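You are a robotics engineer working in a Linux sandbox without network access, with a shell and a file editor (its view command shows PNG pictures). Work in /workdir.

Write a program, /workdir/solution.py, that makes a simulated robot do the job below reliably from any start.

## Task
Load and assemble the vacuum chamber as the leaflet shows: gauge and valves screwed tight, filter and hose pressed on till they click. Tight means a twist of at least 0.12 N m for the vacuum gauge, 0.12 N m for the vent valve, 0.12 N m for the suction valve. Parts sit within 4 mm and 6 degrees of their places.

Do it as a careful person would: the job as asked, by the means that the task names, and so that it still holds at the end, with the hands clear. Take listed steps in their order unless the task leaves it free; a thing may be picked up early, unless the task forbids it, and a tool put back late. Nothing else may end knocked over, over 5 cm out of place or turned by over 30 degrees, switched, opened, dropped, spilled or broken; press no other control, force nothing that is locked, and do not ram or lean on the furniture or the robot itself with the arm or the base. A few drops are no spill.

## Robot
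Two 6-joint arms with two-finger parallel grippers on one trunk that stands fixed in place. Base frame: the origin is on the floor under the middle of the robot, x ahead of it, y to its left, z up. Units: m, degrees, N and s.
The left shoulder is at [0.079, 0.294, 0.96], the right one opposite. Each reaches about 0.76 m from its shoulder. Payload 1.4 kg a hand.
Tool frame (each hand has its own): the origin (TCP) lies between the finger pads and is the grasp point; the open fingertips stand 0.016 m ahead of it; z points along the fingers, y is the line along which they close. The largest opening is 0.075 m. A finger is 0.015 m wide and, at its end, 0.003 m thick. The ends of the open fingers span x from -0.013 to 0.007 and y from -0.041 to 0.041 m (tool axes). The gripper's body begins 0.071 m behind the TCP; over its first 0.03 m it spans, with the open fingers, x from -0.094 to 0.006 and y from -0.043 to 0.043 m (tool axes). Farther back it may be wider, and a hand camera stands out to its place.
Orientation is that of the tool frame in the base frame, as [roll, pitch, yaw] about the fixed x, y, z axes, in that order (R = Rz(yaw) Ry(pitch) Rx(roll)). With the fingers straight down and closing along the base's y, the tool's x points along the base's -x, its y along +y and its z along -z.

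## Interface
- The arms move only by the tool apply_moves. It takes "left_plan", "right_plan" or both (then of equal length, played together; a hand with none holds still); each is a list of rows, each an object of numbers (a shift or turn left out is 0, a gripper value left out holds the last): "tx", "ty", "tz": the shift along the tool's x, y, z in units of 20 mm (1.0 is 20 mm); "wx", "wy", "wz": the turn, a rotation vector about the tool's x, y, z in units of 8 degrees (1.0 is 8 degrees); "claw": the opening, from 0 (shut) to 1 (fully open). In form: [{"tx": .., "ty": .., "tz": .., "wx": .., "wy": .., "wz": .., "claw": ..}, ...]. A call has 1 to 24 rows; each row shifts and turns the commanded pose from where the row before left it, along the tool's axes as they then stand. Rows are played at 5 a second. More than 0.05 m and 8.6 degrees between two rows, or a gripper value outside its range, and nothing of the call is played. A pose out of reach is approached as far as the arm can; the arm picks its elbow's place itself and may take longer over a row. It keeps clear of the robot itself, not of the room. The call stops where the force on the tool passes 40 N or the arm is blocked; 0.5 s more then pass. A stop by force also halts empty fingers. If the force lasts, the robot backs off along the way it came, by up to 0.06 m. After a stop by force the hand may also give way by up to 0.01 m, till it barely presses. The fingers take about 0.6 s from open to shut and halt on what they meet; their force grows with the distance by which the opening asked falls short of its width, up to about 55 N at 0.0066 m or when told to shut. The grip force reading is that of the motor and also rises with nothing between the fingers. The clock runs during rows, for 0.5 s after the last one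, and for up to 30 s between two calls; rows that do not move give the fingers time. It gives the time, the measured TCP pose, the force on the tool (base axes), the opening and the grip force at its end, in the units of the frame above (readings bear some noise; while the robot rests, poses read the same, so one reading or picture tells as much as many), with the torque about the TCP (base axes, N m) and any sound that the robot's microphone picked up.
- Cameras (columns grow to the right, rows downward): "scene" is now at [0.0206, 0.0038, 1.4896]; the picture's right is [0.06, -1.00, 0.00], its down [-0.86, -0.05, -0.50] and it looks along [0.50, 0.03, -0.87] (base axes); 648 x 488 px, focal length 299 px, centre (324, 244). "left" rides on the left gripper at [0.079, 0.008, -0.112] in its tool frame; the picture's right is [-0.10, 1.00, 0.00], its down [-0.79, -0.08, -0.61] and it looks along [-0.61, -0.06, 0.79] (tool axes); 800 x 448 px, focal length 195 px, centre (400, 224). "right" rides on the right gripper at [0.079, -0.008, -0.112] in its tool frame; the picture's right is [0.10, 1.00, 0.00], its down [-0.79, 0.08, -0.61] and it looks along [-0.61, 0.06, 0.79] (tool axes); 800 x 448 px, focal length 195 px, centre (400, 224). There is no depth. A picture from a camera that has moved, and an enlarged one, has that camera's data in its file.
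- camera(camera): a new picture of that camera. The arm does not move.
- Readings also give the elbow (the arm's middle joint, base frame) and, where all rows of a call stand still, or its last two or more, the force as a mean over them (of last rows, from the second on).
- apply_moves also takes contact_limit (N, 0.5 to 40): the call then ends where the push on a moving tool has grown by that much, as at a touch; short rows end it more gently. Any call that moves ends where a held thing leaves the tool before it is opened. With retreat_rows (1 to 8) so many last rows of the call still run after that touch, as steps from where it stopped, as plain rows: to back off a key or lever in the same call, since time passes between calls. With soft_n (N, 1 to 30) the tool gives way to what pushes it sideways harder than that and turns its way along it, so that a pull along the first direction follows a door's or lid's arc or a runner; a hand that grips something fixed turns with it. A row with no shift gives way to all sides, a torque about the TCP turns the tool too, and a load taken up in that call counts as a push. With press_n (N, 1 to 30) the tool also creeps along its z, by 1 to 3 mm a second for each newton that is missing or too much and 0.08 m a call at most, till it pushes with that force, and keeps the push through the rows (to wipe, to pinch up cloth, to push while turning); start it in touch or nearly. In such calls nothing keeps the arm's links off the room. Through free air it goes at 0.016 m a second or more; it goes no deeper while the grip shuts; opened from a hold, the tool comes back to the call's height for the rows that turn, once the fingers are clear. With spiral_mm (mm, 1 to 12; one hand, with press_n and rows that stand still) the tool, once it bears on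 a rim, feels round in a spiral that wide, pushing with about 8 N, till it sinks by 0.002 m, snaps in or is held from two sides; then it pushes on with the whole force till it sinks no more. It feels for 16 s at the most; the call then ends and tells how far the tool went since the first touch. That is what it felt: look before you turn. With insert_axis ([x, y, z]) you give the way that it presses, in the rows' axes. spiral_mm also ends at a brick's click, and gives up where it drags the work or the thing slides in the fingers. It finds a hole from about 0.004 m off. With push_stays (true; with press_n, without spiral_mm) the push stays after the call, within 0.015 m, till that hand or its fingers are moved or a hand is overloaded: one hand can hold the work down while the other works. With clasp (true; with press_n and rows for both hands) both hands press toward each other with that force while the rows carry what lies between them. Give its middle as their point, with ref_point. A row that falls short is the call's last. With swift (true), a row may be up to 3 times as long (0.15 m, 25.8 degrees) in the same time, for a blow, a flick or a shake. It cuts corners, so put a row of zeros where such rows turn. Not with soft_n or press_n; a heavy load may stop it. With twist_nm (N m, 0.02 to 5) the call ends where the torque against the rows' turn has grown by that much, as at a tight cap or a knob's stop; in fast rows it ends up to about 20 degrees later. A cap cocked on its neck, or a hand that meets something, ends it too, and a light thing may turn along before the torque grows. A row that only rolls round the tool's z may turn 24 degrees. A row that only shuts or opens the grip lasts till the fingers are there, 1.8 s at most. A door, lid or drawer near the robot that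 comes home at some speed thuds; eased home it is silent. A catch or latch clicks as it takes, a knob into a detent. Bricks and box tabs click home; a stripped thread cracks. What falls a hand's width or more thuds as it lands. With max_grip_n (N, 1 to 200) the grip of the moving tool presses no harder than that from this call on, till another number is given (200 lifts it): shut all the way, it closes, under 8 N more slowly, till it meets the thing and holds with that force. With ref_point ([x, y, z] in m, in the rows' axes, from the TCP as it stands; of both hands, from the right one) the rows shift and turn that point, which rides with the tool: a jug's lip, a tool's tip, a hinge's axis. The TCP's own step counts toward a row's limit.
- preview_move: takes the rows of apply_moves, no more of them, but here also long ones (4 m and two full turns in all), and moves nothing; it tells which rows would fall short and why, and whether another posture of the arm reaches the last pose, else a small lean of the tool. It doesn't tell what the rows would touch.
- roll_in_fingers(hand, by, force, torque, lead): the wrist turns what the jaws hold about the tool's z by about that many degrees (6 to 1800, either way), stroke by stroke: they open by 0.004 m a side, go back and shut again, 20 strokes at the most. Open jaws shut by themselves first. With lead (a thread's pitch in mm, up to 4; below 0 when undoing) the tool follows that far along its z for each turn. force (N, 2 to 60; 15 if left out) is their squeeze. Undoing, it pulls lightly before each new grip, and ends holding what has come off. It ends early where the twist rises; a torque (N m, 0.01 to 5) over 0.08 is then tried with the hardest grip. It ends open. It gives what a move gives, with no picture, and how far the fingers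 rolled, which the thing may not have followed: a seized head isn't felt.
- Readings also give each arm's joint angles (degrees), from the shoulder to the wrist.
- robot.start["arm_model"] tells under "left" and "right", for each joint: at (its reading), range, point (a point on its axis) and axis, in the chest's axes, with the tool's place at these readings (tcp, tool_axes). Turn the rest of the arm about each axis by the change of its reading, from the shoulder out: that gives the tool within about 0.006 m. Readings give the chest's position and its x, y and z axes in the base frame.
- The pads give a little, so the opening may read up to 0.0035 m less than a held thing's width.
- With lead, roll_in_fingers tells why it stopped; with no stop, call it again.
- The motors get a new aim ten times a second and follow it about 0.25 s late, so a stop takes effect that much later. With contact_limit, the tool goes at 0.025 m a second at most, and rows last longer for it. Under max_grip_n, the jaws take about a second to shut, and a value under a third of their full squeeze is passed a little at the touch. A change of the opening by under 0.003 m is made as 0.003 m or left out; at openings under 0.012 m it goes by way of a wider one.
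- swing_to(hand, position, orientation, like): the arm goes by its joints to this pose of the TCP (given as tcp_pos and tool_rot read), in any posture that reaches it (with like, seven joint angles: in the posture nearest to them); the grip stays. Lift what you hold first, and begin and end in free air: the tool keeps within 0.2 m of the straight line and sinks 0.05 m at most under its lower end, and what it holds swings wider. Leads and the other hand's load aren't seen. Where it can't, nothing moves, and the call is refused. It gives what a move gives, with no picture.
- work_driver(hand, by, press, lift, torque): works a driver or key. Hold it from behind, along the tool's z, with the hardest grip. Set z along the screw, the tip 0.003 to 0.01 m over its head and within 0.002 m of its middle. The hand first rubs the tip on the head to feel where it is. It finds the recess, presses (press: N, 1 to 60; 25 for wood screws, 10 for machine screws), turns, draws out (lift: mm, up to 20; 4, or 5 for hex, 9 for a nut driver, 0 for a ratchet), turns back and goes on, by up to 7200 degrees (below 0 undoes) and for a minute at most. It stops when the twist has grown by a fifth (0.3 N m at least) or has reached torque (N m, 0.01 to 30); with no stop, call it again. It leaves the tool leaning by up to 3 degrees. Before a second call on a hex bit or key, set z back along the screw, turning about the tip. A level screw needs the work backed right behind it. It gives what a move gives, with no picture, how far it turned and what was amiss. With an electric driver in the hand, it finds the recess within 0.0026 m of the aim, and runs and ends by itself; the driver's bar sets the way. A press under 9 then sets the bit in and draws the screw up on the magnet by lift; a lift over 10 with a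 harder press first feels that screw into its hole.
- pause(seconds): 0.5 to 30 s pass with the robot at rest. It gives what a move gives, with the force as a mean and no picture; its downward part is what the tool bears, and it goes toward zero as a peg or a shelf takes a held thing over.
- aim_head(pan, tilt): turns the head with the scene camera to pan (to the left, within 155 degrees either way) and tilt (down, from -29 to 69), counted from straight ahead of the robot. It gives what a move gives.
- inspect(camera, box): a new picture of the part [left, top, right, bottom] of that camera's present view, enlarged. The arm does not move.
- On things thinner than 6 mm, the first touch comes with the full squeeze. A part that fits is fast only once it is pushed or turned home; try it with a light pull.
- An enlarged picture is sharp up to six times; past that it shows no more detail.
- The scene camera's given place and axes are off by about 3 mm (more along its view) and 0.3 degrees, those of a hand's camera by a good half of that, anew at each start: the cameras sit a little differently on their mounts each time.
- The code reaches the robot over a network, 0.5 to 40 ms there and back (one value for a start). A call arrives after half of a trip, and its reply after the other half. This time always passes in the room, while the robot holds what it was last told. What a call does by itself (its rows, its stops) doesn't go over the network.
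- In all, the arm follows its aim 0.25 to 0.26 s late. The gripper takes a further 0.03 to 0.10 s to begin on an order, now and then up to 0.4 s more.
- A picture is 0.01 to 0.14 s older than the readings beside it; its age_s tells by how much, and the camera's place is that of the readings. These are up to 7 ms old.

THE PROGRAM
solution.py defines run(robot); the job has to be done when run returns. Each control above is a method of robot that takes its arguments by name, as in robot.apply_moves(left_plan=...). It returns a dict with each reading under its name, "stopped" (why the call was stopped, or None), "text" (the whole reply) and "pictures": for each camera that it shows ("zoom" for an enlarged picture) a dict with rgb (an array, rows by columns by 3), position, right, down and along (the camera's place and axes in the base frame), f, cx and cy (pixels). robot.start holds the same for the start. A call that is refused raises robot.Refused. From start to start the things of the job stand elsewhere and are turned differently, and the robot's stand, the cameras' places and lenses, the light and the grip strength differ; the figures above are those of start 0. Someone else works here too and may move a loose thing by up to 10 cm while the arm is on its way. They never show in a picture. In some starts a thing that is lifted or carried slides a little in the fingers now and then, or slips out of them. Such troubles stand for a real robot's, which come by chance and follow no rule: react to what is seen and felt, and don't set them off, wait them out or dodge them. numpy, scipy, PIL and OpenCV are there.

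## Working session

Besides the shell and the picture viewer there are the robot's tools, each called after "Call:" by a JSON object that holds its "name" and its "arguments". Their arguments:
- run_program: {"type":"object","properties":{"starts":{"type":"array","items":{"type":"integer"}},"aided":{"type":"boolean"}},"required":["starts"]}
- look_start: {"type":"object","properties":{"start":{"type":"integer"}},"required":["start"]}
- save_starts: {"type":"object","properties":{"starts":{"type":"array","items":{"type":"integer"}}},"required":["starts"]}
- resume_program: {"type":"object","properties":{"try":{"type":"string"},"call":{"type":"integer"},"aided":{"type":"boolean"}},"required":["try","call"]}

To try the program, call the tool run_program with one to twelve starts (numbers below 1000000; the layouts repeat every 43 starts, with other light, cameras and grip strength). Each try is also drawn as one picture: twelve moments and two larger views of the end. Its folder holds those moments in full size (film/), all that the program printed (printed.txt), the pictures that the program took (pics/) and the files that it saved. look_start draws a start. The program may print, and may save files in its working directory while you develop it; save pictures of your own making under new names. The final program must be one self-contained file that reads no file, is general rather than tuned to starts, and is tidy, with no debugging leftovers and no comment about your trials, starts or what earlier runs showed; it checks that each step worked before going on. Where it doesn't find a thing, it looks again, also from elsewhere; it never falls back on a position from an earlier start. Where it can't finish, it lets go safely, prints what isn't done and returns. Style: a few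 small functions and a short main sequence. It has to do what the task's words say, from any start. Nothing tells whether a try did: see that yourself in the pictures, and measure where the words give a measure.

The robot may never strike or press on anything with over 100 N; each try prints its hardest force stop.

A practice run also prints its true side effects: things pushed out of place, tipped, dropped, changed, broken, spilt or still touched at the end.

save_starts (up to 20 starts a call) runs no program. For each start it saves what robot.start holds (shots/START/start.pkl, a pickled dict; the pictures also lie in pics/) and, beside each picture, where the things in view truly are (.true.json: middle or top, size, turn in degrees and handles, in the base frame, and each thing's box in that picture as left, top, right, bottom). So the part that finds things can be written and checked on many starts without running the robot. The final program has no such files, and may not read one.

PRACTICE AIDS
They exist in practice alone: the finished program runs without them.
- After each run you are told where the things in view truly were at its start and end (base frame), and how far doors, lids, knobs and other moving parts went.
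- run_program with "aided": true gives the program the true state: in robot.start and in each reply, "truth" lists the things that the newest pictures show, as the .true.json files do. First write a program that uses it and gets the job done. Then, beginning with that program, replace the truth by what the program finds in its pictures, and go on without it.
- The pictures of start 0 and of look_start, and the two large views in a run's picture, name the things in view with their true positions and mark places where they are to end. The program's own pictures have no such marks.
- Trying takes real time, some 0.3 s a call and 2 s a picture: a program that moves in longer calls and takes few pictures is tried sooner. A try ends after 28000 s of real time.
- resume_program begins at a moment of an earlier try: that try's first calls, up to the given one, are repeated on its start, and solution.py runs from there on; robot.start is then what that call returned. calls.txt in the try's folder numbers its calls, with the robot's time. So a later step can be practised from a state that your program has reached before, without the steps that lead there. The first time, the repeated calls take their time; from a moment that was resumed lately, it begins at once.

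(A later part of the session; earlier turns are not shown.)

View /tmp/p.png

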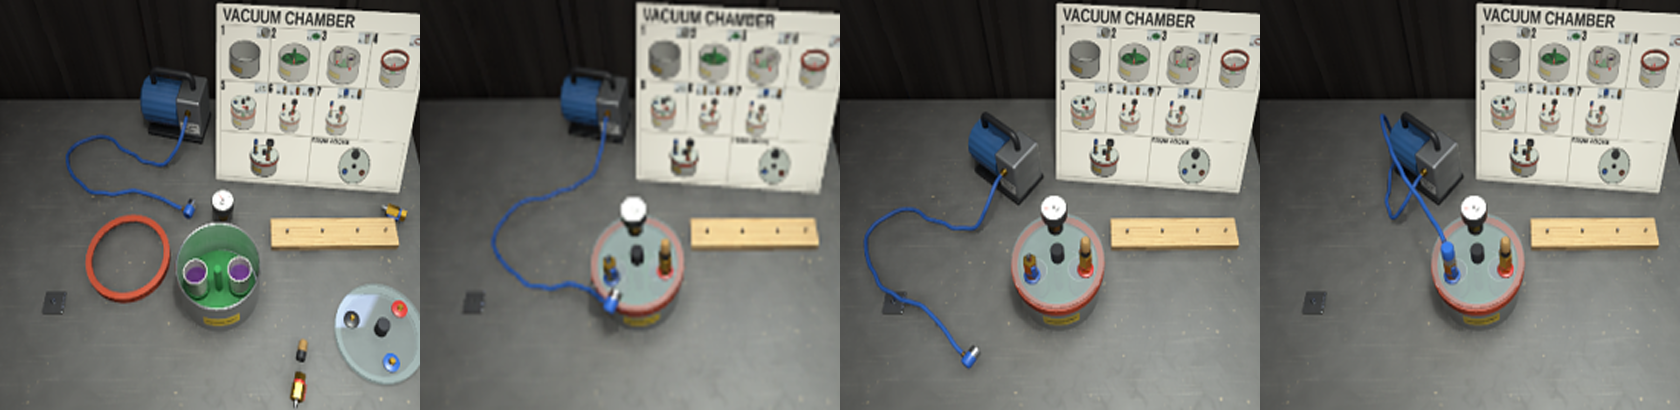

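View /tmp/q.png

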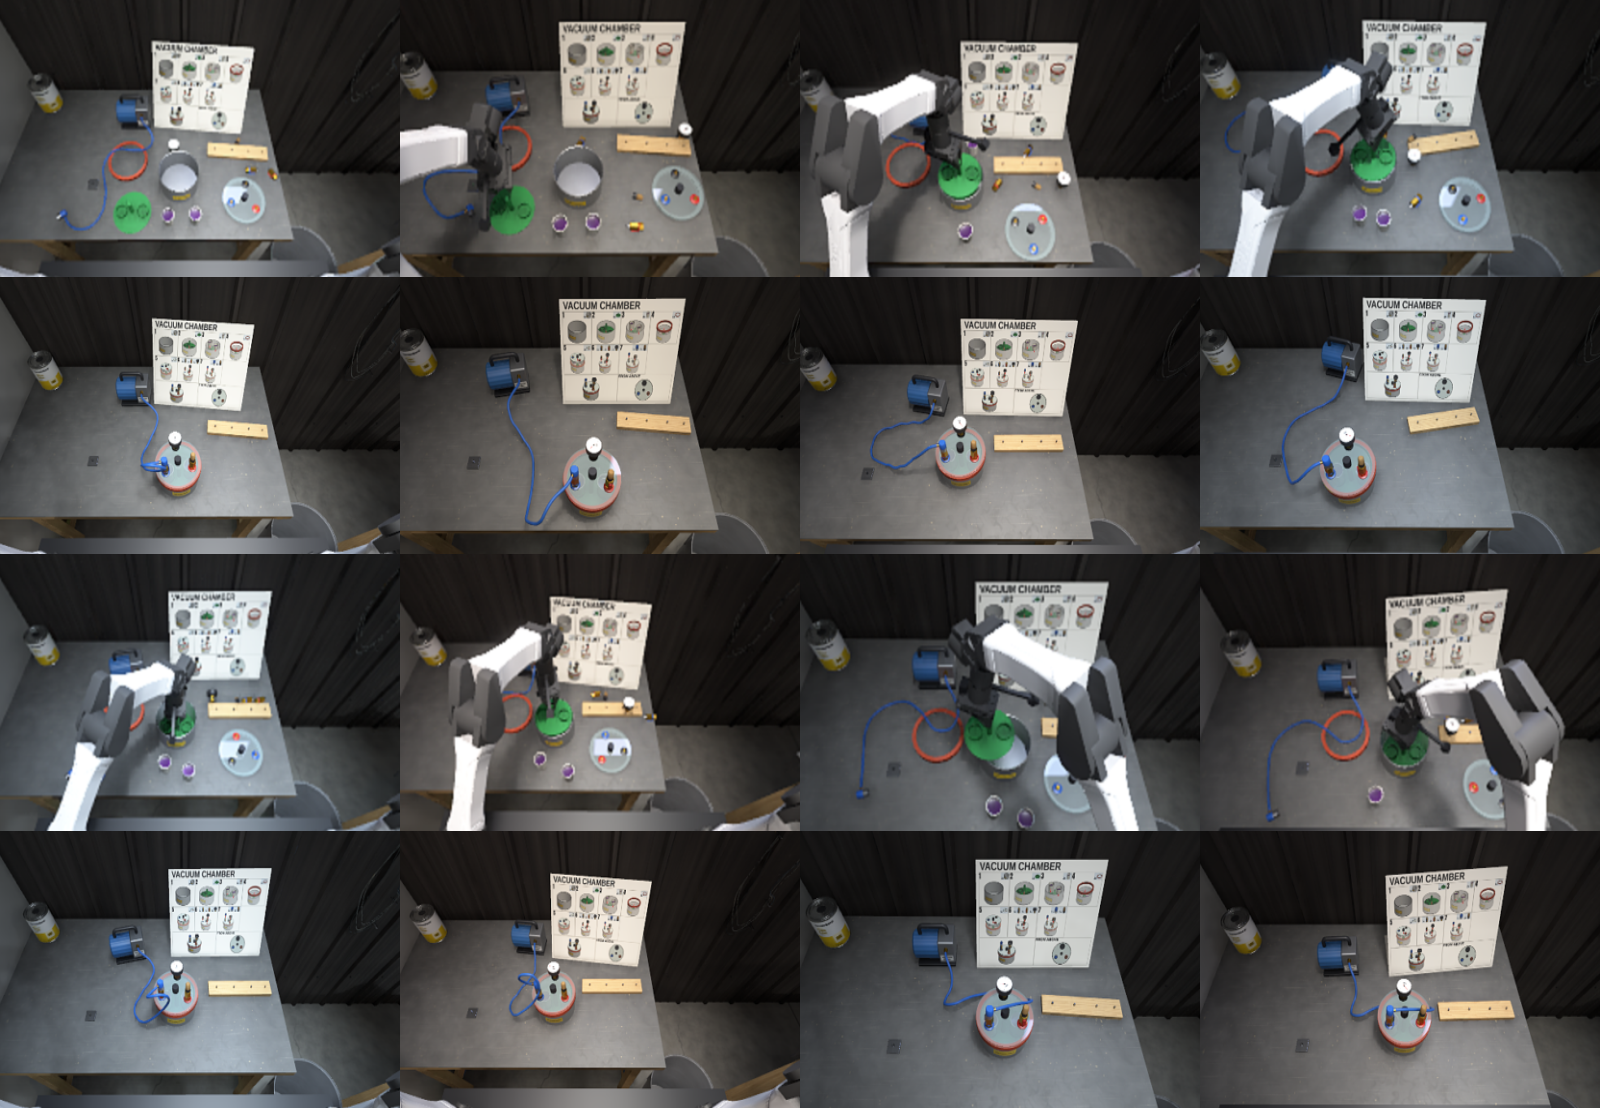

